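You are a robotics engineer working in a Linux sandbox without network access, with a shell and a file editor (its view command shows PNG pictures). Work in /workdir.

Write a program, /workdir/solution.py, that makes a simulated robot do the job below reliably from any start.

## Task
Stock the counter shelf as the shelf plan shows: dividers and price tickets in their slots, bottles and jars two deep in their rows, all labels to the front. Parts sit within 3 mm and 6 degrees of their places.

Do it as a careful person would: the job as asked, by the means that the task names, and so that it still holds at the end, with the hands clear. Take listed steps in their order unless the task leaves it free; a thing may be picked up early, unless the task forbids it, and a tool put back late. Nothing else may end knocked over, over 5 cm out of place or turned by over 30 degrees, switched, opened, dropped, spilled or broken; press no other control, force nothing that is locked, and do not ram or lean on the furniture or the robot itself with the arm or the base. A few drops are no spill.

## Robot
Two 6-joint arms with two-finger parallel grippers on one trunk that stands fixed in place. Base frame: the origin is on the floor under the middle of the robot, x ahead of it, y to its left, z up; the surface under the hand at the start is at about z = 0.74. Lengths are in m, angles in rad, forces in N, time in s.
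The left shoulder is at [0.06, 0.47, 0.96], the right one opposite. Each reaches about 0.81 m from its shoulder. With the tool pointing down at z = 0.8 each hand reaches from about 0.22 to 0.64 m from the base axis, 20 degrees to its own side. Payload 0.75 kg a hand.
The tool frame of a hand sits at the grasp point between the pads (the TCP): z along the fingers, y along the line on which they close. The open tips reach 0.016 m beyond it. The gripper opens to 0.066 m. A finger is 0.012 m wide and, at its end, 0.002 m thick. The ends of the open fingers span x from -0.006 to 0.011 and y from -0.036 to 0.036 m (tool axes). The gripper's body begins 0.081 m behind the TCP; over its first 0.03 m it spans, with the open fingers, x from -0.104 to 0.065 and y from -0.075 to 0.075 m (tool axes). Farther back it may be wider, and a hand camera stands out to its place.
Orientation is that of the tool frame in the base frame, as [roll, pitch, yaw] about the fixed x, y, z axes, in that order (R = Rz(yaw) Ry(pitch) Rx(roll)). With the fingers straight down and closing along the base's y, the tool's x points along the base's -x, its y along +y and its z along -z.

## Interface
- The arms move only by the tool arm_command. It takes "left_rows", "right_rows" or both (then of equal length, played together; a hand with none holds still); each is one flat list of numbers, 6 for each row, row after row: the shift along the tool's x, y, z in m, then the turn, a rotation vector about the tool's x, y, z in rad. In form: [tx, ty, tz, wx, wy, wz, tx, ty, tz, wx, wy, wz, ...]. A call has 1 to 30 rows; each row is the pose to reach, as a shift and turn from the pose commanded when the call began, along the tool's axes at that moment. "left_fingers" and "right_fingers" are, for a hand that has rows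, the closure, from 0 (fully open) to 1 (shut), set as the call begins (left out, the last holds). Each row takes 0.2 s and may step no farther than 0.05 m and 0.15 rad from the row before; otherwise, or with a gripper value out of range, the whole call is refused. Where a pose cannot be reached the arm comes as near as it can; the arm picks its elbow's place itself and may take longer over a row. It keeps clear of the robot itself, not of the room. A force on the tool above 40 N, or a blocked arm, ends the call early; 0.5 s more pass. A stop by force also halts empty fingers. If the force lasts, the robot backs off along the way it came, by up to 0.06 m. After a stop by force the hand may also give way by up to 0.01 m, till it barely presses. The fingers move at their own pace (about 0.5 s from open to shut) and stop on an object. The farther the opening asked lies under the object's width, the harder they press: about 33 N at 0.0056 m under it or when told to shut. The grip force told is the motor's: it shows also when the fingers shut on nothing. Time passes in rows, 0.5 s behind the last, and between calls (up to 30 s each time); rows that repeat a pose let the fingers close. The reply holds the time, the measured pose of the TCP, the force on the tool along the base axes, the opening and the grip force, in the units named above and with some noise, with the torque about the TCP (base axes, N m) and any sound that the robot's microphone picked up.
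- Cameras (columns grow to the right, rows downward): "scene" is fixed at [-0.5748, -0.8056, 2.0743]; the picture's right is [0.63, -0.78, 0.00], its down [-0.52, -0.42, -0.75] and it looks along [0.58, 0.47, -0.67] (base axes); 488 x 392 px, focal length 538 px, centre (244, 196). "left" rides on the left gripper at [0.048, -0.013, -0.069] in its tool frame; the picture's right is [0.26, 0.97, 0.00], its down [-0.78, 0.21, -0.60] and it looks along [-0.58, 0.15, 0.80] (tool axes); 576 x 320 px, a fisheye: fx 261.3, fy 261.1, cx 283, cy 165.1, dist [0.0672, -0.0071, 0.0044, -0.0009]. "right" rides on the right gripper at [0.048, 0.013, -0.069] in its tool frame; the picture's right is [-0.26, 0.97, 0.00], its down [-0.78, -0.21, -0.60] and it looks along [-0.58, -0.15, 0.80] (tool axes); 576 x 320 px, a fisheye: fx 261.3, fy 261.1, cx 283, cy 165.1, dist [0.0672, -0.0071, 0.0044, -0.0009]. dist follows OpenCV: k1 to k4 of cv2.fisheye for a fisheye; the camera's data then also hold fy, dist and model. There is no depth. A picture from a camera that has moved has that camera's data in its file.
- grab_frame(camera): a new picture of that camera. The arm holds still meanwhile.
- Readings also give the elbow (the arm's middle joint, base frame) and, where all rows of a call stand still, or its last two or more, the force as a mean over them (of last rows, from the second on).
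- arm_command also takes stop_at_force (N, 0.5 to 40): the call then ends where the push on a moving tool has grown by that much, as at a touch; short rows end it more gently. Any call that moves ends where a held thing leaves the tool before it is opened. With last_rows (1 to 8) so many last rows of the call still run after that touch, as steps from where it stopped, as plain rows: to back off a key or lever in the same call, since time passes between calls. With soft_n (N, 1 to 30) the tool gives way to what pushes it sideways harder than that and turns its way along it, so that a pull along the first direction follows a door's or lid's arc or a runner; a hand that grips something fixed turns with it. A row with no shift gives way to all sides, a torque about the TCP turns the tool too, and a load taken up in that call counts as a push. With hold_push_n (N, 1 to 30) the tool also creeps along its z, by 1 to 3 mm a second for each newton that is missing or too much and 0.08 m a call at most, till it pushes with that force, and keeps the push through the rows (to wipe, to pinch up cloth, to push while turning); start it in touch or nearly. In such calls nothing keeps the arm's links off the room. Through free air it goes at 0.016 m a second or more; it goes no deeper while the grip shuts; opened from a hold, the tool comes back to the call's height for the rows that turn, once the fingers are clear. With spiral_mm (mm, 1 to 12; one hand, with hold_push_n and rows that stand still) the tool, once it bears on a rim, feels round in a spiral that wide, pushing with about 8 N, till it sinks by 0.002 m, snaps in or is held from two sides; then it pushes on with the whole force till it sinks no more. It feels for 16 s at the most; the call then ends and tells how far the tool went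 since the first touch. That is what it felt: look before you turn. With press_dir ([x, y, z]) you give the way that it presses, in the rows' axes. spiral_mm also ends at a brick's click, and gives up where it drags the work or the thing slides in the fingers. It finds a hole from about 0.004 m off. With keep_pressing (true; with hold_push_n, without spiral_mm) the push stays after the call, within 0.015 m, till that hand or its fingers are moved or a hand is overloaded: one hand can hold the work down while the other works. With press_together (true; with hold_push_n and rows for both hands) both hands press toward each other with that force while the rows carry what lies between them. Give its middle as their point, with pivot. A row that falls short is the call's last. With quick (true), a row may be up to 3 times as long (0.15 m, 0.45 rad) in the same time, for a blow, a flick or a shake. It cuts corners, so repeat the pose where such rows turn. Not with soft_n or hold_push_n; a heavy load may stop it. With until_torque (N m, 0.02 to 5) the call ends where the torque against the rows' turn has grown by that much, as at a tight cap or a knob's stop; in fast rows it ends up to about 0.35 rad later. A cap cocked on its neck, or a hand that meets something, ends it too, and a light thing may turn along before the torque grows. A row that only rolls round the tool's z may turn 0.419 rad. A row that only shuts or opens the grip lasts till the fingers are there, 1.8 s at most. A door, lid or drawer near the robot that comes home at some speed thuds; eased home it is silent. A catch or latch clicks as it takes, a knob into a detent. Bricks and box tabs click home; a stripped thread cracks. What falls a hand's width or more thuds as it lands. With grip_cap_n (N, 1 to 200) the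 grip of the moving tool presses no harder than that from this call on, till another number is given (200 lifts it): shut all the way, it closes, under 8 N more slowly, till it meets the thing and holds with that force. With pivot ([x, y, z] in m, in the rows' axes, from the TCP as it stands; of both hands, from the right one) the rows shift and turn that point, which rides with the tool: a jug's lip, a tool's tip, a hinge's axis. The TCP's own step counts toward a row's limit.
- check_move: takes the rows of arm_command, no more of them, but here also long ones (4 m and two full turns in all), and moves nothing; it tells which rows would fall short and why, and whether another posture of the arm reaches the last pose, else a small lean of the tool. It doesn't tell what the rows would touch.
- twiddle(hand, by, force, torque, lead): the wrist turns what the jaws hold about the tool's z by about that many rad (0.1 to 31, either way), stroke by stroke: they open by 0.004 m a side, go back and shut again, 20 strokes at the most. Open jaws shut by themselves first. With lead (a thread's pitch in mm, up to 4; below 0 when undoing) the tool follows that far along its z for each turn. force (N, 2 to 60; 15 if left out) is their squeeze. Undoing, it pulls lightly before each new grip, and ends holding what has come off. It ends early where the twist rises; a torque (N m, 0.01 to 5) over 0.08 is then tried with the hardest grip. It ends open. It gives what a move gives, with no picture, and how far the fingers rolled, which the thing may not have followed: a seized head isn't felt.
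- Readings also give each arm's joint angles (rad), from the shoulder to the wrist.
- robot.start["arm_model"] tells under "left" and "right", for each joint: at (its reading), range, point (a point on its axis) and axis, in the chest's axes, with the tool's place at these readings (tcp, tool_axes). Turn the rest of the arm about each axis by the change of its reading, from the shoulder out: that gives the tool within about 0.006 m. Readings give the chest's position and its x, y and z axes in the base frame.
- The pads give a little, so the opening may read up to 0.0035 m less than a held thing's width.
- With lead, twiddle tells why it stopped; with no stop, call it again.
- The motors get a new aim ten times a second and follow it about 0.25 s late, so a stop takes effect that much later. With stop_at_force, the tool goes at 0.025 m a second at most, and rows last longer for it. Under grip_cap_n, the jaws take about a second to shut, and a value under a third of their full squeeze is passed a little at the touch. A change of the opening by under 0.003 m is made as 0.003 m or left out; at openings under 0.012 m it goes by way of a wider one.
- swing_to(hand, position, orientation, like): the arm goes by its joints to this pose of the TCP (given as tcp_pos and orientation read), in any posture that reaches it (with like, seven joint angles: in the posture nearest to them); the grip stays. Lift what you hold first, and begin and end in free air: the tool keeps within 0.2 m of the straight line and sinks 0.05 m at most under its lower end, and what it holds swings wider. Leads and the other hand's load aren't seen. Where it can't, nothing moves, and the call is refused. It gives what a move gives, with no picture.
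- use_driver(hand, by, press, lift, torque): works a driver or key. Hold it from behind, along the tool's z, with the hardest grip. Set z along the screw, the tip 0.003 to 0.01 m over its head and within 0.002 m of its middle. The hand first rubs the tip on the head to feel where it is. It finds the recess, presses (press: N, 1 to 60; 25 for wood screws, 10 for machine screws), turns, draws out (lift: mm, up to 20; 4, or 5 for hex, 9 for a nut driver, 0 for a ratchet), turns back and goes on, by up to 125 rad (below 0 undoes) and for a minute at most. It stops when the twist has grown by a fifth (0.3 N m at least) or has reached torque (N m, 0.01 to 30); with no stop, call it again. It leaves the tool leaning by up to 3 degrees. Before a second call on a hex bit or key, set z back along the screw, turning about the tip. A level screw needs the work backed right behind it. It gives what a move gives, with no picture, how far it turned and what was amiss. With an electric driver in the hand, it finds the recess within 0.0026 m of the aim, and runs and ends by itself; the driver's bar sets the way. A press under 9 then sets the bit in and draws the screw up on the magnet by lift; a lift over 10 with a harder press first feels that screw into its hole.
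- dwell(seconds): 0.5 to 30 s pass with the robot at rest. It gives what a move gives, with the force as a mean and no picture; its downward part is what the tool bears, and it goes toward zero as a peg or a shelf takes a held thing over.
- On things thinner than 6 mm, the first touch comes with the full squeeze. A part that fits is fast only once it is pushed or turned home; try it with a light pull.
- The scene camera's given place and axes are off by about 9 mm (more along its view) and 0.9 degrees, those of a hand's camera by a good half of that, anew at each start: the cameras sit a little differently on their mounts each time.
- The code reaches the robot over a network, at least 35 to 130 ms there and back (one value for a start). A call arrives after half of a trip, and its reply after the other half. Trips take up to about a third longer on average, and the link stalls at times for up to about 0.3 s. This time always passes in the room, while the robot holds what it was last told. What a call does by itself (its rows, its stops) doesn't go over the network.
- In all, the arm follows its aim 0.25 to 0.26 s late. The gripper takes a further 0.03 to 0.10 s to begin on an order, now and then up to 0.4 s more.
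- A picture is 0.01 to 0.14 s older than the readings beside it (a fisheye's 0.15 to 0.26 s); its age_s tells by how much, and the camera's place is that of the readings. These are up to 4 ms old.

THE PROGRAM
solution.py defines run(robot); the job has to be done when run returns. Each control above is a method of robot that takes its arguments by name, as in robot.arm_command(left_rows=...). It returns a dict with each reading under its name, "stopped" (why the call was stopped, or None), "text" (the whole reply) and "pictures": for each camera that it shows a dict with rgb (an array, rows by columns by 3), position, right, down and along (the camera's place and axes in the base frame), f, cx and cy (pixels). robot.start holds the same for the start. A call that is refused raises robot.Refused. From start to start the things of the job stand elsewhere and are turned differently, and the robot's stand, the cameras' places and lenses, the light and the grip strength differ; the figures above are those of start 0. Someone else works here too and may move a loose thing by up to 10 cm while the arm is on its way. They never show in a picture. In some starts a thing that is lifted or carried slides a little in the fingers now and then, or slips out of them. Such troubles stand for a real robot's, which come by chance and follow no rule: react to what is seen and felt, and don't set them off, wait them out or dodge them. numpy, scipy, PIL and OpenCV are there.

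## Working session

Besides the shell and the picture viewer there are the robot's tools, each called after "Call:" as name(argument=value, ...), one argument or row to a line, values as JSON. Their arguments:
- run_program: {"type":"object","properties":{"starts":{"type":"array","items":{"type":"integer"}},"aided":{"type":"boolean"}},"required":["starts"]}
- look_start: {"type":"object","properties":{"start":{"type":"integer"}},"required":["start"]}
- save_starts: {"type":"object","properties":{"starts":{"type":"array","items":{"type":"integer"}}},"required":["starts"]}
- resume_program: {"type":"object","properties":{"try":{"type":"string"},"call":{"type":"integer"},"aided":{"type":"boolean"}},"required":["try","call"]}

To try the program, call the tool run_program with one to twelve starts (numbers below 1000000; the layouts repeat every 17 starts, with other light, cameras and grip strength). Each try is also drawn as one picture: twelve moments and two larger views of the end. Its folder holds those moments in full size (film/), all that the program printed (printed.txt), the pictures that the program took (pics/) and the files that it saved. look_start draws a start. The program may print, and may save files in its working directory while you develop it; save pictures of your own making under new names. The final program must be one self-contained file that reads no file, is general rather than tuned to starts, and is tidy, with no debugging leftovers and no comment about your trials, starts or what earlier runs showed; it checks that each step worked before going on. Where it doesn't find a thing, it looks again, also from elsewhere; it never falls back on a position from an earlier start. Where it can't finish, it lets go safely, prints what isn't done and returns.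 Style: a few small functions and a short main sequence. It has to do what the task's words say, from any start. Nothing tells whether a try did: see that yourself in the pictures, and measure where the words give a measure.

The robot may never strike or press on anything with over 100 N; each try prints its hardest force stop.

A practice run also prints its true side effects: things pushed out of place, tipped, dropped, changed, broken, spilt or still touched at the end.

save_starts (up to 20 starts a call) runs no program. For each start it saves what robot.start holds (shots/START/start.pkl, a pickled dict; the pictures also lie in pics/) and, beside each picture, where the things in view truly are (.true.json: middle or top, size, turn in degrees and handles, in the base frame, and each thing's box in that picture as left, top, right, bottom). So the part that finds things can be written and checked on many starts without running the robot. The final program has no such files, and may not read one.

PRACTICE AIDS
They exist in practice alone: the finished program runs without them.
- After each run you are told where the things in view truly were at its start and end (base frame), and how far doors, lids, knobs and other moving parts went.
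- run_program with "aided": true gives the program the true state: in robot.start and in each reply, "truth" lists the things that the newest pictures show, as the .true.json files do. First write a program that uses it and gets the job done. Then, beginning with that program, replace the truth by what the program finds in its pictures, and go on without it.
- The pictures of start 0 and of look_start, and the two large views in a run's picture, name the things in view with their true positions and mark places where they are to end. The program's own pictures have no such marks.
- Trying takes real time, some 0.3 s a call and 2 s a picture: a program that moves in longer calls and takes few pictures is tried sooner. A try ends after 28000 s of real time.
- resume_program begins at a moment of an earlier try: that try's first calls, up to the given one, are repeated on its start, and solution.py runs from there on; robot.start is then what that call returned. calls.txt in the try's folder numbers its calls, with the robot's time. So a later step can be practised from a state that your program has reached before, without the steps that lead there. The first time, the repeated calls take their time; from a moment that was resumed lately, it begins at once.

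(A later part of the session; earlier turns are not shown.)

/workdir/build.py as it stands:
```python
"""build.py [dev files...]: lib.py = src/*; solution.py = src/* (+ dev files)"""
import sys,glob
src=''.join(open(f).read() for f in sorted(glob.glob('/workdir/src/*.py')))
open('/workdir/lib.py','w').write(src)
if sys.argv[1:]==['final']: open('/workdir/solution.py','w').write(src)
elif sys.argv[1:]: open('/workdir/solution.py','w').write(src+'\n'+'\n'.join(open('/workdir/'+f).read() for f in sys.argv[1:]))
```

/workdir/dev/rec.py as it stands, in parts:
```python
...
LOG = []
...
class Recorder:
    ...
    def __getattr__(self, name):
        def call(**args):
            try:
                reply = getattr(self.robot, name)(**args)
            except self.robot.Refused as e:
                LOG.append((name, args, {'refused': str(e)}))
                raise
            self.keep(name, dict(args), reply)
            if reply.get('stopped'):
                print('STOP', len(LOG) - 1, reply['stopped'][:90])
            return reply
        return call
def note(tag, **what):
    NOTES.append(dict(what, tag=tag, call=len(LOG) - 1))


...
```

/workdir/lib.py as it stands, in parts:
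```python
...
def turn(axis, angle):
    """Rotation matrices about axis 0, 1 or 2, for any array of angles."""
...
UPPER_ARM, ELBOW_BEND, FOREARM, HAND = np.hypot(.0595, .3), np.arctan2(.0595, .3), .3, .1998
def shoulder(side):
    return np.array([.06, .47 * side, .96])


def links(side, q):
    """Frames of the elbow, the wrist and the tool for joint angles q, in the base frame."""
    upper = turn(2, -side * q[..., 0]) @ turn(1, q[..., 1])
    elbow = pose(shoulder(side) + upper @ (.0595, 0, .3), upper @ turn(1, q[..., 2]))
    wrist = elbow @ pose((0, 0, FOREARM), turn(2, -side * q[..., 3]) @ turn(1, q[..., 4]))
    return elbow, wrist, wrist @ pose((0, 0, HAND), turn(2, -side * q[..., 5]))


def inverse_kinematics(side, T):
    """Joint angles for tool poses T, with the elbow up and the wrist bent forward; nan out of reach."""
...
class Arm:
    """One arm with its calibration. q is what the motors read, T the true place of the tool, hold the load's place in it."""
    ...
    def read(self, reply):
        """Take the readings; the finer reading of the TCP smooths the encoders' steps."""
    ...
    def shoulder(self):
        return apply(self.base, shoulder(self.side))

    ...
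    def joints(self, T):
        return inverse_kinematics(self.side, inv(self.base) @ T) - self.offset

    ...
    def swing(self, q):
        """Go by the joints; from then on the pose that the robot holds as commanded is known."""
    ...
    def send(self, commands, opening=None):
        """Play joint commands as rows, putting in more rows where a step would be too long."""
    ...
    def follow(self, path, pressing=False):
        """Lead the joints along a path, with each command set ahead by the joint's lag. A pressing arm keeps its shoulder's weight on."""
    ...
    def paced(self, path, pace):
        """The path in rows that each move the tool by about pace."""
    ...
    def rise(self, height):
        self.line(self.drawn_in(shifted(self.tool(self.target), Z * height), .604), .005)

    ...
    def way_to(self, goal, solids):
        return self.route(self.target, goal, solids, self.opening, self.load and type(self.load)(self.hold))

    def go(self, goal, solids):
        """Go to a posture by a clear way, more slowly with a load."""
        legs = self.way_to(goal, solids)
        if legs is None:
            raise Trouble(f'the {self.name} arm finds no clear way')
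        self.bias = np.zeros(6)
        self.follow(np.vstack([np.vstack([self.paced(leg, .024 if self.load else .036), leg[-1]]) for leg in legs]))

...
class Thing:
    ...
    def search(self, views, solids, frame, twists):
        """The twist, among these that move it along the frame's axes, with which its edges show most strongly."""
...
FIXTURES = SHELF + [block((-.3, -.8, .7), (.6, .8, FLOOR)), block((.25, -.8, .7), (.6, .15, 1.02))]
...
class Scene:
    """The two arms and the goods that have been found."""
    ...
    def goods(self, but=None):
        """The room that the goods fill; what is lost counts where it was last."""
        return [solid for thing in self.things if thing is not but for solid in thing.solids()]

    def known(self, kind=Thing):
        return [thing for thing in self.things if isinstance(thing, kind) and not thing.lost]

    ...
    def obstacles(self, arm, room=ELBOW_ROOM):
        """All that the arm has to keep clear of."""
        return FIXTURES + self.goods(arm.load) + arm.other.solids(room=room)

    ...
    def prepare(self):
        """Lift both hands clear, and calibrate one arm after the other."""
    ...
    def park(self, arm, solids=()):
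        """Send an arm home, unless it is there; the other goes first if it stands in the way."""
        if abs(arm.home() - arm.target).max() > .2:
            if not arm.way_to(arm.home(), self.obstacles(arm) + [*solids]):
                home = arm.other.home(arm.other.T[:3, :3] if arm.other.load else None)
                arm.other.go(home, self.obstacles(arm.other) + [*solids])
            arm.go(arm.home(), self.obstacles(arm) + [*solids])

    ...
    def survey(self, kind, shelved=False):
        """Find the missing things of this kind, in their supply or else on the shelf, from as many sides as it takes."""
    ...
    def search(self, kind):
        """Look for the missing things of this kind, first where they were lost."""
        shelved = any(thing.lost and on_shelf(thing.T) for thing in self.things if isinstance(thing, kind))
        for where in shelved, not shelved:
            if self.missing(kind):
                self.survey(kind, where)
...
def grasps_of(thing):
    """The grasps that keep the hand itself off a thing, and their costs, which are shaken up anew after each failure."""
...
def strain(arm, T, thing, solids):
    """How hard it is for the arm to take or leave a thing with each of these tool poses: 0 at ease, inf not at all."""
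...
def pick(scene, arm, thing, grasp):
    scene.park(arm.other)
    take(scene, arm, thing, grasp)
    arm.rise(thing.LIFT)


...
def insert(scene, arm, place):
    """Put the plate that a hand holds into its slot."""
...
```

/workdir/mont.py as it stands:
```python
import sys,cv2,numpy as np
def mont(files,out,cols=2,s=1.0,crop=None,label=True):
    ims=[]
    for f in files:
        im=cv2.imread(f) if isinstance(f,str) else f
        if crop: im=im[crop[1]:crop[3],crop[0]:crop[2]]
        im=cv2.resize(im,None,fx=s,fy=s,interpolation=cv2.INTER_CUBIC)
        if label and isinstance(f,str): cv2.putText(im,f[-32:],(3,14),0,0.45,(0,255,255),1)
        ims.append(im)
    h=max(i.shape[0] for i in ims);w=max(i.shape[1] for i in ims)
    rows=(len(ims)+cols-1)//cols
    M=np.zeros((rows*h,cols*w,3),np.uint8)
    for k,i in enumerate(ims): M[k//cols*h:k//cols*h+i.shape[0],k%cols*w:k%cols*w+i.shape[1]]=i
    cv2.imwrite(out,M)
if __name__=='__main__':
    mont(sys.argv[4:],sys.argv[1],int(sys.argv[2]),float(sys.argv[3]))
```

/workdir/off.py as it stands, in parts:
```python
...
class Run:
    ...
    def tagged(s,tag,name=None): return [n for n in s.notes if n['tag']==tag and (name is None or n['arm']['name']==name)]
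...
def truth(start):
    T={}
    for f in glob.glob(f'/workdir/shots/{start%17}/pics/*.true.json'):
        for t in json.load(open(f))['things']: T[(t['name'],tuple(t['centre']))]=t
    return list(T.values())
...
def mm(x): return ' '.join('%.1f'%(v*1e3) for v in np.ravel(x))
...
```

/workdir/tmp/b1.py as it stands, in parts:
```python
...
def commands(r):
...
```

```bash
cd /workdir; export OMP_NUM_THREADS=1 OPENBLAS_NUM_THREADS=1
python3 - <<'E'
from off import *
for s in range(17):
    T=truth(s);o=[]
    for w,side in ('bottle',1),('jar',-1):
        P=np.array([t['centre'] for t in T if w in t['name'] and 'tray' not in t['name']])
        o.append(w+' '+' '.join('%.0f'%(1e3*x) for x in np.sort(np.hypot(*(P[:,:2]-shoulder(side)[:2]).T))))
    print(s,*o)
print(sorted({t['name'] for t in truth(10)}))
print([ (t['name'],t['centre'],t['yaw']) for t in truth(10) if 'bottle' in t['name']])
E
ls shots/10/pics
```

```text
0 bottle 579 584 654 659 jar 313 366 387 431
1 bottle 529 550 603 622 jar 314 359 391 429
2 bottle 649 686 719 752 jar 345 379 427 455
3 bottle 503 505 579 580 jar 366 427 433 486
4 bottle 559 582 632 652 jar 412 450 492 524
5 bottle 496 517 571 589 jar 364 364 449 449
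6 bottle 503 508 579 584 jar 373 420 449 489
7 bottle 631 674 698 737 jar 369 431 434 489
8 bottle 553 567 629 640 jar 329 380 403 446
9 bottle 557 611 615 665 jar 348 402 420 466
10 bottle 694 704 770 779 jar 437 478 515 550
11 bottle 639 655 715 728 jar 430 480 504 546
12 bottle 596 599 672 674 jar 337 391 410 455
13 bottle 581 589 657 664 jar 376 417 456 491
14 bottle 595 599 671 674 jar 312 314 397 398
15 bottle 445 460 520 534 jar 386 429 464 500
16 bottle 471 509 573 jar 269 287 354 368 440
['cheese dip jar', 'cheese price ticket', 'coriander price ticket', 'coriander sauce bottle', 'herb dip jar', 'herb price ticket', 'shelf divider', 'tandoori dip jar', 'tandoori price ticket']
[('coriander sauce bottle', [0.748, 0.378, 0.842], -58.0), ('coriander sauce bottle', [0.744, 0.302, 0.842], -103.0), ('coriander sauce bottle', [0.824, 0.374, 0.842], -143.0), ('coriander sauce bottle', [0.82, 0.298, 0.842], -73.0)]
000_left.json
000_left.png
000_left.true.json
000_right.json
000_right.png
000_right.true.json
000_scene.json
000_scene.png
000_scene.true.json
```

```bash
cd /workdir; export OMP_NUM_THREADS=1 OPENBLAS_NUM_THREADS=1; cp -r src tmp/src_019; cat > dev/stall.py <<'E'

def posture(arm, q2, q6, pitch=1.92):
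    ze = .96 + UPPER_ARM * np.cos(q2 + ELBOW_BEND)
    fore = max(np.arccos(np.clip((1.135 - ze) / .3, -1, 1)), q2 + .3)
    return np.array([.85, q2, fore - q2, 0, pitch - fore, q6])


def raw(arm, qs, tag):
    q0 = arm.q.copy(); t0 = LOG[-1][2].get('time'); stop = False
    try:
        arm.send(qs)
    except Trouble:
        stop = True
    note('test', what=tag, q0=q0, q=arm.q.copy(), cmd=qs[-1], dt=LOG[-1][2]['time'] - t0, stop=stop, load=bool(arm.load), F=LOG[-1][2]['left_force'], M=LOG[-1][2]['left_ft_torque'])
    if stop:
        arm.swing(arm.q)


def tests(arm, q2s, q6):
    e = np.eye(6)[1]
    for q2 in q2s:
        q = posture(arm, q2, q6)
        raw(arm, list(np.linspace(arm.command, q, 8)[1:]), 'go')
        for k in range(2):
            c = q.copy(); c[1] = arm.q[1] - .115
            raw(arm, [c, c], 'step')
        raw(arm, list(np.linspace(arm.command, q, 4)[1:]), 'go')
        raw(arm, [q - e * (.06 + .04 * k) for k in range(6)], 'ramp')


@recorded
def run(robot):
    scene = Scene(robot)
    scene.prepare()
    scene.survey(Bottle)
    arm = scene.arms[0]
    arm.go(posture(arm, .5, 0), scene.obstacles(arm))
    tests(arm, (.7, .9, 1.0, 1.1), 0)
    arm.target = arm.q
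    scene.park(arm)
    thing = min(scene.known(Bottle), key=lambda t: np.linalg.norm(t.T[:2, 3] - arm.shoulder[:2]))
    grasps, costs = grasps_of(thing)
    grasps = grasps.reshape(-1, 4, 4)
    T = thing.T @ grasps
    q = arm.joints(T)
    cost = np.nan_to_num(abs(q[:, 3]) + abs(q[:, 5]) + 3 * abs(np.arccos(-T[:, 2, 2]) - 1.15), nan=99) + .2 * strain(arm, T, thing, FIXTURES + scene.goods(thing))
    pick(scene, arm, thing, grasps[cost.argmin()])
    arm.rise(.03)
    legs = arm.way_to(posture(arm, .5, arm.q[5]), scene.obstacles(arm))
    for leg in legs or [np.array([arm.q, posture(arm, .5, arm.q[5])])]:
        arm.follow(arm.paced(leg, .006))
    tests(arm, (.5, .6, .7, .78, .86, .94, 1.02, 1.1), arm.q[5])
E
python3 - <<'E'
s=open('/workdir/dev/rec.py').read()
s=s.replace("""            if reply.get('stopped'):
                print('STOP', len(LOG) - 1, reply['stopped'][:90])
""","")
open('/workdir/dev/rec.py','w').write(s)
E
python3 build.py dev/rec.py dev/common.py dev/stall.py; python3 -c "import solution"
```

```text
(no output)
```

Call:
run_program(
  starts=[58,61,55,38],
  aided=true,
)

```text
start 58: the program ran to its end; ended at 287 s after 135 calls; force stops 0; side effects: promo coriander is still touched; picture: runs/020_start58/film.png
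truly, at the start (base frame, m): shelf divider middle [0.401, 0.286, 0.778], turned 15.0 degrees; shelf divider middle [0.411, 0.249, 0.778], turned 15.0 degrees; shelf divider middle [0.421, 0.212, 0.778], turned 15.0 degrees; shelf divider middle [0.431, 0.175, 0.778], turned 15.0 degrees; herb price ticket middle [0.408, 0.058, 0.772], turned -84.0 degrees; cheese price ticket middle [0.416, -0.025, 0.772], turned -84.0 degrees; coriander price ticket middle [0.425, -0.107, 0.772], turned -84.0 degrees; tandoori price ticket middle [0.433, -0.19, 0.772], turned -84.0 degrees; coriander sauce bottle middle [0.664, 0.286, 0.842], turned -41.0 degrees; coriander sauce bottle middle [0.683, 0.213, 0.842], turned -86.0 degrees; coriander sauce bottle middle [0.738, 0.305, 0.842], turned -126.0 degrees; coriander sauce bottle middle [0.757, 0.231, 0.842], turned -56.0 degrees; herb dip jar middle [0.47, -0.337, 0.788], turned -154.0 degrees; tandoori dip jar middle [0.423, -0.406, 0.788], turned -109.0 degrees; cheese dip jar middle [0.541, -0.384, 0.788], turned -84.0 degrees; herb dip jar middle [0.494, -0.454, 0.788], turned -119.0 degrees
truly, at the end (base frame, m): shelf divider middle [0.401, 0.286, 0.778], turned 15.0 degrees; shelf divider middle [0.411, 0.249, 0.778], turned 15.0 degrees; shelf divider middle [0.421, 0.212, 0.778], turned 15.0 degrees; shelf divider middle [0.431, 0.175, 0.778], turned 15.0 degrees; herb price ticket middle [0.408, 0.058, 0.772], turned -84.0 degrees; cheese price ticket middle [0.416, -0.025, 0.772], turned -84.0 degrees; coriander price ticket middle [0.425, -0.107, 0.772], turned -84.0 degrees; tandoori price ticket middle [0.433, -0.19, 0.772], turned -84.0 degrees; coriander sauce bottle middle [0.586, -0.14, 0.87],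 turned -74.0 degrees; coriander sauce bottle middle [0.683, 0.213, 0.842], turned -86.0 degrees; coriander sauce bottle middle [0.738, 0.305, 0.842], turned -126.0 degrees; coriander sauce bottle middle [0.757, 0.231, 0.842], turned -56.0 degrees; herb dip jar middle [0.47, -0.337, 0.788], turned -154.0 degrees; tandoori dip jar middle [0.423, -0.406, 0.788], turned -109.0 degrees; cheese dip jar middle [0.541, -0.384, 0.788], turned -84.0 degrees; herb dip jar middle [0.494, -0.454, 0.788], turned -119.0 degrees

start 61: the program ran to its end; ended at 275 s after 135 calls; force stops 0; side effects: promo coriander is still touched; picture: runs/020_start61/film.png
truly, at the start (base frame, m): shelf divider middle [0.477, 0.423, 0.778], turned -16.0 degrees; shelf divider middle [0.466, 0.387, 0.778], turned -16.0 degrees; shelf divider middle [0.455, 0.35, 0.778], turned -16.0 degrees; shelf divider middle [0.445, 0.314, 0.778], turned -16.0 degrees; herb price ticket middle [0.444, 0.184, 0.772], turned -87.0 degrees; cheese price ticket middle [0.449, 0.102, 0.772], turned -87.0 degrees; coriander price ticket middle [0.454, 0.019, 0.772], turned -87.0 degrees; tandoori price ticket middle [0.459, -0.064, 0.772], turned -87.0 degrees; coriander sauce bottle middle [0.748, 0.378, 0.842], turned -58.0 degrees; coriander sauce bottle middle [0.744, 0.302, 0.842], turned -103.0 degrees; coriander sauce bottle middle [0.824, 0.374, 0.842], turned -143.0 degrees; coriander sauce bottle middle [0.82, 0.298, 0.842], turned -73.0 degrees; herb dip jar middle [0.486, -0.253, 0.788], turned -127.0 degrees; tandoori dip jar middle [0.476, -0.337, 0.788], turned -82.0 degrees; cheese dip jar middle [0.57, -0.264, 0.788], turned -57.0 degrees; herb dip jar middle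 [0.56, -0.347, 0.788], turned -92.0 degrees
truly, at the end (base frame, m): shelf divider middle [0.477, 0.423, 0.778], turned -16.0 degrees; shelf divider middle [0.466, 0.387, 0.778], turned -16.0 degrees; shelf divider middle [0.455, 0.35, 0.778], turned -16.0 degrees; shelf divider middle [0.445, 0.314, 0.778], turned -16.0 degrees; herb price ticket middle [0.444, 0.184, 0.772], turned -87.0 degrees; cheese price ticket middle [0.449, 0.102, 0.772], turned -87.0 degrees; coriander price ticket middle [0.454, 0.019, 0.772], turned -87.0 degrees; tandoori price ticket middle [0.459, -0.064, 0.772], turned -87.0 degrees; coriander sauce bottle middle [0.59, -0.118, 0.869], turned -96.0 degrees; coriander sauce bottle middle [0.744, 0.302, 0.842], turned -103.0 degrees; coriander sauce bottle middle [0.824, 0.374, 0.842], turned -143.0 degrees; coriander sauce bottle middle [0.82, 0.298, 0.842], turned -73.0 degrees; herb dip jar middle [0.486, -0.253, 0.788], turned -127.0 degrees; tandoori dip jar middle [0.476, -0.337, 0.788], turned -82.0 degrees; cheese dip jar middle [0.57, -0.264, 0.788], turned -57.0 degrees; herb dip jar middle [0.56, -0.347, 0.788], turned -92.0 degrees

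start 55: the program ran to its end; ended at 283 s after 135 calls; force stops 0; side effects: promo coriander is still touched; picture: runs/020_start55/film.png
truly, at the start (base frame, m): shelf divider middle [0.391, 0.252, 0.778], turned 2.0 degrees; shelf divider middle [0.393, 0.214, 0.778], turned 2.0 degrees; shelf divider middle [0.394, 0.176, 0.778], turned 2.0 degrees; shelf divider middle [0.396, 0.138, 0.778], turned 2.0 degrees; herb price ticket middle [0.35, -0.027, 0.772], turned -89.0 degrees; cheese price ticket middle [0.351, -0.11, 0.772], turned -89.0 degrees; coriander price ticket middle [0.352, -0.193, 0.772], turned -89.0 degrees; tandoori price ticket middle [0.353, -0.276, 0.772], turned -89.0 degrees; coriander sauce bottle middle [0.565, 0.231, 0.842], turned -66.0 degrees; coriander sauce bottle middle [0.55, 0.156, 0.842], turned -111.0 degrees; coriander sauce bottle middle [0.639, 0.216, 0.842], turned -151.0 degrees; coriander sauce bottle middle [0.624, 0.142, 0.842], turned -81.0 degrees; herb dip jar middle [0.505, -0.405, 0.788], turned -143.0 degrees; tandoori dip jar middle [0.472, -0.482, 0.788], turned -98.0 degrees; cheese dip jar middle [0.583, -0.438, 0.788], turned -73.0 degrees; herb dip jar middle [0.55, -0.515, 0.788], turned -108.0 degrees
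truly, at the end (base frame, m): shelf divider middle [0.391, 0.252, 0.778], turned 2.0 degrees; shelf divider middle [0.393, 0.214, 0.778], turned 2.0 degrees; shelf divider middle [0.394, 0.176, 0.778], turned 2.0 degrees; shelf divider middle [0.396, 0.138, 0.778], turned 2.0 degrees; herb price ticket middle [0.35, -0.027, 0.772], turned -89.0 degrees; cheese price ticket middle [0.351, -0.11, 0.772], turned -89.0 degrees; coriander price ticket middle [0.352, -0.193, 0.772], turned -89.0 degrees; tandoori price ticket middle [0.353, -0.276, 0.772], turned -89.0 degrees; coriander sauce bottle middle [0.596, -0.133, 0.869], turned -92.0 degrees; coriander sauce bottle middle [0.55, 0.156, 0.842], turned -111.0 degrees; coriander sauce bottle middle [0.639, 0.216, 0.842], turned -151.0 degrees; coriander sauce bottle middle [0.624, 0.142, 0.842], turned -81.0 degrees; herb dip jar middle [0.505, -0.405, 0.788], turned -143.0 degrees; tandoori dip jar middle [0.472, -0.482, 0.788], turned -98.0 degrees; cheese dip jar middle [0.583, -0.438, 0.788], turned -73.0 degrees; herb dip jar middle [0.55, -0.515, 0.788], turned -108.0 degrees

start 38: the program ran to its end; ended at 270 s after 132 calls; force stops 0; side effects: promo coriander is still touched; picture: runs/020_start38/film.png
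truly, at the start (base frame, m): shelf divider middle [0.391, 0.252, 0.778], turned 2.0 degrees; shelf divider middle [0.393, 0.214, 0.778], turned 2.0 degrees; shelf divider middle [0.394, 0.176, 0.778], turned 2.0 degrees; shelf divider middle [0.396, 0.138, 0.778], turned 2.0 degrees; herb price ticket middle [0.35, -0.027, 0.772], turned -89.0 degrees; cheese price ticket middle [0.351, -0.11, 0.772], turned -89.0 degrees; coriander price ticket middle [0.352, -0.193, 0.772], turned -89.0 degrees; tandoori price ticket middle [0.353, -0.276, 0.772], turned -89.0 degrees; coriander sauce bottle middle [0.565, 0.231, 0.842], turned -66.0 degrees; coriander sauce bottle middle [0.55, 0.156, 0.842], turned -111.0 degrees; coriander sauce bottle middle [0.639, 0.216, 0.842], turned -151.0 degrees; coriander sauce bottle middle [0.624, 0.142, 0.842], turned -81.0 degrees; herb dip jar middle [0.505, -0.405, 0.788], turned -143.0 degrees; tandoori dip jar middle [0.472, -0.482, 0.788], turned -98.0 degrees; cheese dip jar middle [0.583, -0.438, 0.788], turned -73.0 degrees; herb dip jar middle [0.55, -0.515, 0.788], turned -108.0 degrees
truly, at the end (base frame, m): shelf divider middle [0.391, 0.252, 0.778], turned 2.0 degrees; shelf divider middle [0.394, 0.176, 0.778], turned 2.0 degrees; shelf divider middle [0.396, 0.138, 0.778], turned 2.0 degrees; herb price ticket middle [0.35, -0.027, 0.772], turned -89.0 degrees; cheese price ticket middle [0.351, -0.11, 0.772], turned -89.0 degrees; coriander price ticket middle [0.352, -0.193, 0.772], turned -89.0 degrees; tandoori price ticket middle [0.353, -0.276, 0.772], turned -89.0 degrees; coriander sauce bottle middle [0.597, -0.136, 0.869], turned -91.0 degrees; coriander sauce bottle middle [0.55, 0.156, 0.842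], turned -111.0 degrees; coriander sauce bottle middle [0.639, 0.216, 0.842], turned -151.0 degrees; coriander sauce bottle middle [0.624, 0.142, 0.842], turned -81.0 degrees; herb dip jar middle [0.505, -0.405, 0.788], turned -143.0 degrees; tandoori dip jar middle [0.472, -0.482, 0.788], turned -98.0 degrees; cheese dip jar middle [0.583, -0.438, 0.788], turned -73.0 degrees; herb dip jar middle [0.55, -0.515, 0.788], turned -108.0 degrees; tandoori dip jar middle [0.661, -0.471, 0.788], turned -158.0 degrees
```

```bash
cd /workdir; export OMP_NUM_THREADS=1 OPENBLAS_NUM_THREADS=1; cat > tmp/b4.py <<'E'
import sys;sys.path.insert(0,'/workdir')
from off import *
for st in 58,61,55,38:
    r=Run('020_start%d'%st);print(st,[n['text'][-200:] for n in r.tagged('crash')]);T=r.tagged('test')
    for k in range(0,len(T),5):
        g,a,b,g2,c=T[k:k+5];rr=[np.hypot(*(l[:2,3]-shoulder(1)[:2])) for l in links(1,a['q0'])]
        tau=lambda n:(turn(2,-n['q'][0])@Y)@(np.cross(links(1,n['q'])[2][:3,3]-shoulder(1),n['F'])+n['M'])
        f=lambda n:'%.3f%s lag %.3f tau %.1f t %.1f'%(n['q0'][1]-n['q'][1],' B'[n['stop']],n['q'][1]-n['cmd'][1],tau(n),n['dt'])
        print('  ',int(a['load']),'q2 %.2f'%a['q0'][1],mm(rr),'| fall lag %.3f'%(g['q'][1]-g['cmd'][1]),'|',f(a),'|',f(b),'| ramp',f(c))
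E
python3 tmp/b4.py
```

```text
58 []
   0 q2 0.71 239.9 539.0 725.6 | fall lag 0.006 | 0.052  lag 0.063 tau 1.3 t 1.4 | 0.057  lag 0.058 tau 1.4 t 1.1 | ramp 0.226  lag 0.051 tau 0.9 t 2.0
   0 q2 0.90 271.8 570.6 756.8 | fall lag -0.002 | 0.063  lag 0.052 tau 1.6 t 1.4 | 0.072  lag 0.043 tau 0.3 t 1.2 | ramp 0.205  lag 0.057 tau 1.4 t 2.0
   0 q2 1.01 285.4 579.9 765.9 | fall lag 0.007 | 0.078  lag 0.037 tau 2.2 t 1.5 | 0.065  lag 0.050 tau 1.7 t 1.2 | ramp 0.213  lag 0.013 tau 0.3 t 2.0
   0 q2 1.08 292.5 590.2 776.9 | fall lag -0.021 | 0.068  lag 0.047 tau 1.8 t 1.4 | 0.031  lag 0.084 tau 1.3 t 1.2 | ramp 0.192  lag 0.100 tau 2.4 t 2.0
   1 q2 0.51 199.1 491.8 677.6 | fall lag 0.013 | 0.044  lag 0.071 tau 4.0 t 1.2 | 0.048  lag 0.067 tau 4.3 t 1.0 | ramp 0.198  lag 0.062 tau 4.2 t 2.1
   1 q2 0.61 221.2 517.0 701.7 | fall lag 0.013 | 0.001  lag 0.114 tau 6.2 t 1.3 | 0.001  lag 0.114 tau 5.7 t 1.0 | ramp 0.002B lag 0.275 tau 1.9 t 1.8
   1 q2 0.72 242.1 541.0 725.6 | fall lag 0.018 | 0.000  lag 0.115 tau 6.6 t 1.2 | 0.001  lag 0.114 tau 6.5 t 1.1 | ramp 0.001B lag 0.276 tau 1.7 t 1.8
   1 q2 0.79 255.6 555.5 740.2 | fall lag 0.014 | 0.002  lag 0.113 tau 5.7 t 1.3 | 0.001  lag 0.114 tau 4.9 t 1.0 | ramp -0.001B lag 0.294 tau 2.9 t 1.7
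   1 q2 0.87 267.6 567.3 751.8 | fall lag 0.009 | 0.002  lag 0.113 tau 4.9 t 1.4 | -0.001  lag 0.116 tau 3.8 t 1.0 | ramp -0.001B lag 0.293 tau 2.9 t 1.7
   1 q2 0.96 280.3 577.9 762.6 | fall lag 0.023 | -0.004B lag 0.119 tau 2.9 t 1.5 | 0.005  lag 0.110 tau 6.5 t 1.6 | ramp 0.001B lag 0.297 tau 3.1 t 1.7
   1 q2 1.01 285.2 582.2 766.1 | fall lag -0.015 | -0.025  lag 0.140 tau 4.9 t 1.5 | 0.038  lag 0.077 tau 4.5 t 1.0 | ramp 0.004B lag 0.273 tau 2.3 t 2.0
   1 q2 1.14 297.4 593.8 778.0 | fall lag 0.040 | -0.004  lag 0.119 tau 5.4 t 1.3 | 0.006  lag 0.109 tau 5.7 t 1.0 | ramp 0.003B lag 0.297 tau 2.3 t 1.7
61 []
   0 q2 0.70 239.1 538.1 724.5 | fall lag 0.002 | 0.062  lag 0.053 tau 1.8 t 1.4 | 0.070  lag 0.045 tau 1.0 t 1.1 | ramp 0.220  lag 0.047 tau 0.9 t 1.9
   0 q2 0.91 273.1 571.8 757.9 | fall lag 0.008 | 0.056  lag 0.059 tau 2.5 t 1.3 | 0.059  lag 0.056 tau 1.8 t 1.2 | ramp 0.213  lag 0.053 tau 1.0 t 1.9
   0 q2 1.00 285.0 580.2 766.3 | fall lag 0.004 | 0.077  lag 0.038 tau 1.3 t 1.3 | 0.066  lag 0.049 tau 2.0 t 1.2 | ramp 0.157  lag 0.109 tau 1.4 t 2.0
   0 q2 1.11 294.9 591.7 777.9 | fall lag 0.006 | 0.035  lag 0.080 tau 1.5 t 1.4 | 0.078  lag 0.037 tau 1.6 t 0.9 | ramp 0.245  lag 0.048 tau 0.7 t 1.9
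   1 q2 0.52 199.9 492.5 677.7 | fall lag 0.017 | 0.046  lag 0.069 tau 4.0 t 1.1 | 0.051  lag 0.064 tau 3.9 t 1.0 | ramp 0.224  lag 0.056 tau 3.7 t 2.1
   1 q2 0.61 221.3 516.9 701.9 | fall lag 0.013 | 0.049  lag 0.066 tau 4.4 t 1.1 | 0.049  lag 0.066 tau 4.5 t 1.0 | ramp 0.215  lag 0.058 tau 3.6 t 2.1
   1 q2 0.72 242.8 541.7 726.5 | fall lag 0.021 | 0.000  lag 0.115 tau 6.2 t 1.2 | 0.001  lag 0.114 tau 5.3 t 0.9 | ramp 0.001B lag 0.282 tau 2.2 t 1.7
   1 q2 0.80 256.3 556.2 740.7 | fall lag 0.018 | 0.000  lag 0.115 tau 5.2 t 1.2 | 0.001  lag 0.114 tau 5.7 t 0.9 | ramp 0.001B lag 0.277 tau 3.6 t 1.7
   1 q2 0.87 268.0 567.7 752.2 | fall lag 0.012 | 0.001  lag 0.114 tau 6.0 t 1.1 | 0.000  lag 0.115 tau 5.9 t 0.9 | ramp -0.002B lag 0.278 tau 3.8 t 1.7
   1 q2 0.96 280.4 578.0 762.3 | fall lag 0.024 | -0.002  lag 0.117 tau 5.7 t 1.2 | -0.001  lag 0.116 tau 5.9 t 1.0 | ramp -0.003B lag 0.282 tau 3.1 t 1.7
   1 q2 1.04 288.5 582.7 767.7 | fall lag 0.016 | 0.001  lag 0.114 tau 6.9 t 1.1 | -0.004  lag 0.119 tau 6.8 t 1.0 | ramp 0.007B lag 0.259 tau 3.0 t 1.7
   1 q2 1.12 295.7 593.0 776.9 | fall lag 0.017 | 0.009  lag 0.106 tau 6.6 t 1.2 | 0.004  lag 0.111 tau 7.5 t 1.1 | ramp 0.005B lag 0.328 tau 2.9 t 1.8
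55 []
   0 q2 0.71 240.6 539.7 726.0 | fall lag 0.009 | 0.071  lag 0.044 tau 0.3 t 1.2 | 0.066  lag 0.049 tau 1.7 t 1.2 | ramp 0.223  lag 0.043 tau 0.8 t 2.0
   0 q2 0.90 272.5 571.4 757.4 | fall lag 0.004 | 0.068  lag 0.047 tau 1.1 t 1.3 | 0.052  lag 0.063 tau 1.2 t 1.2 | ramp 0.219  lag 0.047 tau -0.1 t 2.0
   0 q2 1.00 284.1 579.3 765.4 | fall lag -0.004 | 0.080  lag 0.035 tau 0.9 t 1.3 | 0.067  lag 0.048 tau 1.1 t 1.2 | ramp 0.235  lag 0.063 tau 1.1 t 2.2
   0 q2 1.14 297.3 592.3 778.6 | fall lag 0.038 | 0.052  lag 0.063 tau 1.2 t 1.2 | 0.059  lag 0.056 tau 1.3 t 1.3 | ramp 0.213  lag 0.034 tau 0.9 t 2.0
   1 q2 0.52 200.0 492.6 678.3 | fall lag 0.017 | 0.048  lag 0.067 tau 4.6 t 1.2 | 0.050  lag 0.065 tau 3.9 t 1.0 | ramp 0.219  lag 0.060 tau 3.7 t 2.1
   1 q2 0.62 222.2 518.4 703.1 | fall lag 0.017 | 0.012  lag 0.103 tau 5.7 t 1.2 | 0.001  lag 0.114 tau 6.1 t 1.0 | ramp 0.075B lag 0.205 tau 2.1 t 2.1
   1 q2 0.72 241.9 540.5 725.2 | fall lag 0.016 | 0.000  lag 0.115 tau 6.5 t 1.2 | 0.000  lag 0.115 tau 5.8 t 1.0 | ramp 0.001B lag 0.274 tau 3.1 t 1.8
   1 q2 0.80 256.3 556.2 740.4 | fall lag 0.018 | -0.002  lag 0.117 tau 5.6 t 1.2 | 0.001  lag 0.114 tau 5.2 t 0.9 | ramp 0.001B lag 0.276 tau 2.4 t 1.8
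   1 q2 0.88 268.7 568.4 753.0 | fall lag 0.017 | -0.001  lag 0.116 tau 4.6 t 1.2 | 0.000  lag 0.115 tau 6.4 t 0.9 | ramp 0.001B lag 0.278 tau 2.2 t 1.7
   1 q2 0.96 280.4 578.0 762.3 | fall lag 0.025 | 0.001  lag 0.114 tau 6.3 t 1.2 | 0.001  lag 0.114 tau 4.3 t 1.0 | ramp 0.002B lag 0.282 tau 3.5 t 1.8
   1 q2 1.03 288.3 582.9 767.3 | fall lag 0.015 | -0.002  lag 0.117 tau 6.7 t 1.2 | 0.001  lag 0.114 tau 6.7 t 1.0 | ramp -0.004B lag 0.295 tau 3.0 t 1.8
   1 q2 1.14 297.4 593.9 777.5 | fall lag 0.040 | -0.012  lag 0.127 tau 5.6 t 1.2 | -0.000  lag 0.115 tau 4.8 t 0.9 | ramp -0.002B lag 0.298 tau 3.2 t 1.6
38 []
   0 q2 0.71 240.1 539.3 725.2 | fall lag 0.007 | 0.063  lag 0.052 tau 1.5 t 1.1 | 0.064  lag 0.051 tau 1.1 t 1.1 | ramp 0.204  lag 0.056 tau 1.6 t 1.9
   0 q2 0.91 272.8 571.4 757.5 | fall lag 0.006 | 0.059  lag 0.056 tau 1.5 t 1.3 | 0.067  lag 0.048 tau -0.2 t 1.2 | ramp 0.213  lag 0.048 tau 1.7 t 2.0
   0 q2 1.00 284.7 579.7 765.5 | fall lag 0.001 | 0.074  lag 0.041 tau 1.4 t 1.4 | 0.083  lag 0.032 tau -0.1 t 1.1 | ramp 0.218  lag 0.034 tau 0.0 t 2.0
   0 q2 1.11 295.2 591.5 777.8 | fall lag 0.010 | 0.026  lag 0.089 tau 2.0 t 1.3 | 0.005  lag 0.110 tau 2.2 t 1.0 | ramp 0.212  lag 0.055 tau 1.5 t 2.2
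   1 q2 0.52 200.0 492.5 678.0 | fall lag 0.017 | 0.053  lag 0.062 tau 4.2 t 1.1 | 0.050  lag 0.065 tau 4.0 t 0.9 | ramp 0.205  lag 0.066 tau 3.0 t 1.9
   1 q2 0.62 222.7 518.8 703.6 | fall lag 0.020 | 0.037  lag 0.078 tau 4.0 t 1.1 | 0.040  lag 0.075 tau 4.5 t 0.9 | ramp 0.216  lag 0.067 tau 4.2 t 1.9
   1 q2 0.72 242.3 541.2 725.7 | fall lag 0.018 | -0.001  lag 0.116 tau 5.6 t 1.1 | 0.002  lag 0.113 tau 5.6 t 1.0 | ramp 0.001B lag 0.276 tau 2.4 t 1.7
   1 q2 0.80 256.6 556.5 741.0 | fall lag 0.020 | -0.001  lag 0.116 tau 5.4 t 1.1 | 0.001  lag 0.114 tau 5.9 t 0.9 | ramp 0.001B lag 0.278 tau 2.7 t 1.7
   1 q2 0.88 268.8 568.5 752.6 | fall lag 0.017 | -0.000  lag 0.115 tau 5.7 t 1.1 | 0.001  lag 0.114 tau 4.8 t 1.0 | ramp 0.000B lag 0.276 tau 3.1 t 1.7
   1 q2 0.96 280.0 577.8 762.1 | fall lag 0.021 | -0.001  lag 0.116 tau 5.0 t 1.2 | 0.000  lag 0.115 tau 5.7 t 0.9 | ramp -0.000B lag 0.282 tau 3.3 t 1.7
   1 q2 1.05 289.9 584.1 768.3 | fall lag 0.031 | -0.003  lag 0.118 tau 6.3 t 1.1 | 0.004  lag 0.111 tau 6.6 t 1.0 | ramp -0.003B lag 0.308 tau 3.6 t 1.7
   1 q2 1.13 296.8 595.4 777.8 | fall lag 0.031 | 0.004  lag 0.111 tau 6.4 t 1.1 | -0.000  lag 0.115 tau 6.0 t 1.0 | ramp 0.003B lag 0.301 tau 4.0 t 1.6
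```

```bash
cd /workdir; export OMP_NUM_THREADS=1 OPENBLAS_NUM_THREADS=1; cat > tmp/b5.py <<'E'
"loaded calls in which the shoulder is to rise: greatest moment along the rise, and outcome"
import sys,re;sys.path.insert(0,'/workdir');sys.path.insert(0,'/workdir/tmp')
from off import *
from b1 import commands
def S(s,q,W):
    r=[np.hypot(*(l[:2,3]-shoulder(s)[:2])) for l in links(s,q)];return 10.8*r[0]+13.7*r[1]+(5.9+W)*r[2]
out=[]
for d in sorted(glob.glob('/workdir/runs/01[789]*')):
    r=Run(d);C=commands(r);st=int(d.split('start')[1])
    for i,(h,s,T,q0,q) in C.items():
        rep=r.log[i][2];m=re.search(r'row (\d+)',rep['stopped'] or '');k=int(m.group(1)) if m else len(T)-1
        if rep['stopped'] and 'blocked' not in rep['stopped'] or 'out of reach' in rep['text']: continue
        Q=inverse_kinematics(s,T[:k+1]);op=rep[h+'_opening'];f=rep[h+'_finger_force']
        W=0 if f<8 else 3.2 if .025<op<.031 else 2.3 if op>.045 else .5
        if np.isnan(Q).any() or q0[1]-Q[:,1].min()<.085 or Q[-1,1]>Q[:,1].min()+1e-3: continue
        s0,s1=S(s,q0,W),S(s,q,W)
        if max(s0,s1)>15.5:
            tr=[t for t in rep.get('truth') or [] if np.linalg.norm(np.array(t['centre'])[:2]-links(s,q)[2][:2,3])<.03]
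            out.append((W,st,i,h[0],'S %.1f>%.1f'%(s0,s1),'moved %.3f lag %.3f'%(q0[1]-q[1],q[1]-Q[-1,1]),'elbow %+.2f'%(q[2]-q0[2]),'rows',k,'B' if rep['stopped'] else '',tr and tr[0]['centre'][2],'first' if r.log[i-1][1].get(h+'_fingers')==1 else ''))
n=0
for o in sorted(out,key=lambda o:(-o[0],o[1],o[2])):
    if not (o[9] and o[0]==3.2 and (o[1]==55 and 403<o[2]<420 or o[1]==58 and o[2]>520 or o[1]==61 and o[2]>511)) and n<75: print(*o);n+=1
E
python3 tmp/b5.py
```

```text
3.2 38 394 l S 17.5>17.2 moved 0.048 lag 0.061 elbow +0.18 rows 11  [] 
3.2 38 496 r S 16.1>16.1 moved 0.026 lag 0.062 elbow -0.17 rows 16  0.934 first
3.2 38 555 l S 16.2>16.2 moved 0.024 lag 0.064 elbow -0.18 rows 16  0.934 first
3.2 38 585 l S 16.2>16.2 moved 0.024 lag 0.067 elbow -0.18 rows 16  0.935 first
3.2 38 613 l S 16.3>16.2 moved 0.028 lag 0.068 elbow -0.16 rows 16  0.931 first
3.2 38 643 l S 16.2>16.2 moved 0.027 lag 0.067 elbow -0.17 rows 16  0.934 first
3.2 38 673 l S 16.2>16.2 moved 0.025 lag 0.067 elbow -0.17 rows 16  0.933 first
3.2 38 701 l S 16.2>16.1 moved 0.051 lag 0.066 elbow -0.13 rows 16  0.911 first
3.2 38 702 l S 16.1>13.4 moved 0.476 lag 0.057 elbow +0.57 rows 30  0.982 
3.2 42 562 l S 15.6>15.6 moved 0.027 lag 0.067 elbow -0.17 rows 16  0.907 first
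3.2 42 563 l S 15.6>12.7 moved 0.366 lag 0.056 elbow +0.52 rows 30  0.931 
3.2 44 407 l S 16.7>16.7 moved 0.036 lag 0.071 elbow -0.15 rows 16  0.907 first
3.2 44 408 l S 16.7>12.1 moved 0.575 lag 0.047 elbow +0.60 rows 30  [] 
3.2 44 417 l S 16.5>15.8 moved 0.100 lag 0.209 elbow +0.28 rows 5 B 0.91 
3.2 44 425 l S 16.9>16.6 moved 0.117 lag 0.005 elbow +0.26 rows 11  0.937 
3.2 44 445 l S 17.0>16.7 moved 0.035 lag 0.069 elbow -0.03 rows 8  0.982 
3.2 44 447 l S 16.6>16.2 moved 0.058 lag 0.060 elbow +0.01 rows 8  0.788 
3.2 44 448 l S 16.2>15.8 moved 0.051 lag 0.064 elbow +0.00 rows 8  0.788 
3.2 44 449 l S 15.8>15.3 moved 0.027 lag 0.094 elbow -0.06 rows 9  0.788 
3.2 47 400 l S 16.0>15.9 moved 0.033 lag 0.062 elbow -0.18 rows 16  0.914 first
3.2 47 433 l S 16.0>16.0 moved 0.032 lag 0.054 elbow -0.18 rows 16  0.914 first
3.2 47 434 l S 16.0>10.4 moved 0.640 lag 0.040 elbow +0.60 rows 30  [] 
3.2 55 402 r S 18.4>18.4 moved 0.012 lag 0.129 elbow -0.02 rows 30 B 0.845 first
3.2 55 403 r S 18.4>18.4 moved 0.004 lag 0.113 elbow -0.02 rows 18 B 0.845 
3.2 55 458 l S 16.5>15.9 moved 0.277 lag 0.068 elbow +0.18 rows 30  0.997 
3.2 55 465 l S 17.8>17.9 moved 0.002 lag 0.129 elbow +0.18 rows 7 B 0.87 
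3.2 55 472 l S 17.8>17.7 moved 0.037 lag 0.051 elbow +0.07 rows 7  0.917 
3.2 58 482 l S 16.2>16.2 moved 0.016 lag 0.071 elbow -0.19 rows 16  0.906 first
3.2 58 483 l S 16.2>15.7 moved 0.040 lag 0.240 elbow +0.16 rows 4 B 0.867 
3.2 58 486 l S 15.7>15.5 moved 0.010 lag 0.297 elbow +0.25 rows 5 B 0.858 
3.2 58 514 l S 16.7>16.8 moved 0.003 lag 0.124 elbow -0.12 rows 16  0.872 first
3.2 58 515 l S 16.8>16.5 moved 0.023 lag 0.327 elbow +0.11 rows 3 B 0.845 
3.2 58 516 l S 16.5>16.7 moved 0.002 lag 0.113 elbow -0.22 rows 20  0.911 
3.2 58 518 l S 16.7>16.4 moved 0.017 lag 0.330 elbow +0.18 rows 5 B 0.846 
3.2 58 558 l S 17.2>17.3 moved 0.005 lag 0.122 elbow -0.11 rows 16  0.867 first
3.2 59 463 l S 16.1>16.1 moved 0.030 lag 0.081 elbow -0.17 rows 16  0.934 first
3.2 59 476 l S 16.1>16.1 moved 0.007 lag 0.081 elbow -0.03 rows 5  0.879 
3.2 59 572 l S 15.7>15.6 moved 0.026 lag 0.077 elbow -0.17 rows 16  0.908 first
3.2 61 448 l S 16.5>16.4 moved 0.061 lag 0.073 elbow -0.11 rows 17  0.906 first
3.2 61 480 l S 16.4>16.4 moved 0.033 lag 0.074 elbow -0.15 rows 16  0.906 first
3.2 61 508 l S 18.3>18.2 moved 0.016 lag 0.137 elbow -0.01 rows 18 B 0.843 first
3.2 61 509 l S 18.2>18.2 moved 0.000 lag 0.115 elbow -0.02 rows 10 B 0.843 
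3.2 61 510 l S 18.2>17.9 moved 0.086 lag 0.229 elbow +0.13 rows 5 B 0.845 
3.2 61 511 l S 17.9>17.9 moved -0.006 lag 0.123 elbow -0.04 rows 14 B 0.851 
3.2 62 821 l S 16.3>16.2 moved 0.030 lag 0.070 elbow -0.16 rows 16  0.932 first
3.2 62 846 l S 15.6>15.5 moved 0.038 lag 0.068 elbow -0.15 rows 16  0.905 first
3.2 62 936 l S 16.8>16.7 moved 0.041 lag 0.069 elbow -0.14 rows 16  0.905 first
3.2 62 937 l S 16.7>16.1 moved 0.055 lag 0.357 elbow +0.24 rows 5 B 0.848 
3.2 62 940 l S 16.0>15.7 moved 0.007 lag 0.298 elbow +0.22 rows 4 B 0.856 
3.2 62 1006 l S 17.5>17.5 moved 0.009 lag 0.093 elbow -0.14 rows 16  0.885 first
3.2 62 1007 l S 17.5>17.3 moved 0.019 lag 0.287 elbow +0.14 rows 4 B 0.848 
3.2 62 1010 l S 17.4>17.4 moved -0.005 lag 0.263 elbow +0.21 rows 4 B 0.858 
3.2 62 1013 l S 17.2>17.4 moved -0.015 lag 0.273 elbow +0.22 rows 4 B 0.857 
3.2 62 1014 l S 17.4>17.4 moved 0.001 lag 0.120 elbow -0.02 rows 9 B 0.863 
3.2 62 1015 l S 17.4>17.2 moved 0.048 lag 0.239 elbow +0.14 rows 5 B 0.847 
3.2 62 1016 l S 17.2>17.0 moved 0.029 lag 0.081 elbow +0.01 rows 11 B 0.86 
3.2 62 1017 l S 17.0>15.9 moved 0.184 lag 0.288 elbow +0.34 rows 7 B [] 
3.2 62 1020 l S 15.9>15.6 moved 0.017 lag 0.308 elbow +0.26 rows 5 B [] 
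3.2 63 938 l S 16.1>16.1 moved 0.024 lag 0.084 elbow -0.18 rows 16  0.908 first
3.2 63 1001 l S 16.2>16.1 moved 0.046 lag 0.079 elbow -0.14 rows 16  0.908 first
3.2 63 1002 l S 16.1>12.9 moved 0.385 lag 0.058 elbow +0.48 rows 30  0.955 
3.2 65 491 l S 16.1>16.0 moved 0.032 lag 0.063 elbow -0.17 rows 16  0.911 first
2.3 37 930 r S 16.3>16.1 moved 0.060 lag 0.034 elbow -0.12 rows 16  0.884 first
2.3 37 931 r S 16.1>14.3 moved 0.371 lag 0.055 elbow +0.52 rows 30  0.905 
2.3 37 964 r S 16.1>16.0 moved 0.049 lag 0.047 elbow -0.15 rows 16  0.888 first
2.3 42 753 r S 16.4>16.3 moved 0.073 lag 0.044 elbow -0.10 rows 16  0.885 first
2.3 42 782 r S 16.3>16.2 moved 0.077 lag 0.041 elbow -0.09 rows 16  0.883 first
2.3 53 539 r S 15.6>15.5 moved 0.063 lag 0.063 elbow -0.10 rows 16  0.881 first
2.3 53 540 r S 15.5>12.1 moved 0.537 lag 0.051 elbow +0.75 rows 30  0.788 
2.3 56 522 r S 17.2>17.1 moved 0.013 lag 0.076 elbow +0.03 rows 2  0.877 
2.3 58 676 r S 15.6>15.5 moved 0.082 lag 0.076 elbow -0.08 rows 16  0.88 first
2.3 58 703 r S 15.5>15.3 moved 0.098 lag 0.067 elbow -0.05 rows 16  0.88 first
2.3 59 680 r S 16.5>16.3 moved 0.075 lag 0.060 elbow -0.09 rows 16  0.881 first
2.3 61 728 r S 17.5>17.4 moved 0.030 lag 0.064 elbow +0.02 rows 4  0.824 
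2.3 62 1090 r S 17.6>17.5 moved 0.019 lag 0.088 elbow +0.08 rows 8  0.867 
```

```bash
cd /workdir
cat tmp/fake2.py; cat tmp/ed.py; cat build.py
```

```text
"whole flow on the kinematic fake, with perception stubbed"
from fake import *
def refine(scene,thing,views,frame=None): pass
lib.refine=refine;lib.read_label=lambda sc,t,v:setattr(t,'label_read',True)
def send2(self,commands,opening=None):
    send(self,commands,opening)
    if opening==0: self.opening=CUR[0].GRIPPED
    if self.load and isinstance(self.load,Container) and self.load.T[2,3]-self.load.HEIGHT<FLOOR-1e-4 and on_shelf(self.load.T):
        self.q=self.q-np.eye(6)[1]*(FLOOR-self.load.T[2,3]+self.load.HEIGHT)/np.hypot(*(self.T[:2,3]-self.shoulder[:2]));self.load.T=self.T@self.hold
Arm.send=send2;CUR=[0];otake=lib.take
def take(scene,arm,thing,grasp): CUR[0]=thing;print(arm.name[0]+('%d'%round(np.degrees(np.arccos(-(thing.T@grasp)[2,2]))/10)+'uo'[int((thing.T@grasp)[2,0]>0)] if isinstance(thing,Container) else ''),end='');otake(scene,arm,thing,grasp)
lib.take=take
orel=lib.release
oslide=lib.slide_in
def slide_in(arm,slot):
    oslide(arm,slot);arm.line(slot@inv(arm.hold));return True
lib.slide_in=slide_in
def report(t): raise t
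lib.report=report
Scene.missing=lambda s,k:0
Scene.anchored=lambda s,v:v;Thing.visible_edges=lambda *a:[]
ofollow=Arm.follow;TILT=[0]
def follow(s,path,*a):
    if isinstance(s.load,Container): TILT[0]=max(TILT[0],np.degrees(np.arccos((s.tool(np.array(path))@s.hold)[:,2,2].clip(-1,1))).max())
    ofollow(s,path,*a)
Arm.follow=follow
for L in ([int(a) for a in sys.argv[1:]] or SH):
    sc,th=make(L);sc.things=th;t=time.time();print('L',L,end=': ')
    try:
        for kind in Divider,Ticket,Bottle,Jar: stock(sc,kind);print(end=' ')
        review(sc);[sc.park(a) for a in sc.arms]
    except Trouble as e:
        import traceback;print(e,[f.name for f in traceback.extract_tb(e.__traceback__)][2:],CUR[0],CUR[0].T[:3,3])
    print(sum(x.stocked for x in th),len(th),'rows',sc.arms[0].robot.n,'%.0fs'%(time.time()-t),'tilt %.0f'%TILT[0],flush=True);TILT[0]=0
def sub(f,a,b,n=1):
    f='/workdir/'+f;s=open(f).read(); assert a in s,(f,a); open(f,'w').write(s.replace(a,b,n))
def cut(f,start,end,new):
    "replace from start up to (not including) end; end None = end of file"
    f='/workdir/'+f;s=open(f).read();i=s.index(start);j=len(s) if end is None else s.index(end,i+1);open(f,'w').write(s[:i]+new+s[j:])
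"""build.py [dev files...]: lib.py = src/*; solution.py = src/* (+ dev files)"""
import sys,glob
src=''.join(open(f).read() for f in sorted(glob.glob('/workdir/src/*.py')))
open('/workdir/lib.py','w').write(src)
if sys.argv[1:]==['final']: open('/workdir/solution.py','w').write(src)
elif sys.argv[1:]: open('/workdir/solution.py','w').write(src+'\n'+'\n'.join(open('/workdir/'+f).read() for f in sys.argv[1:]))
```

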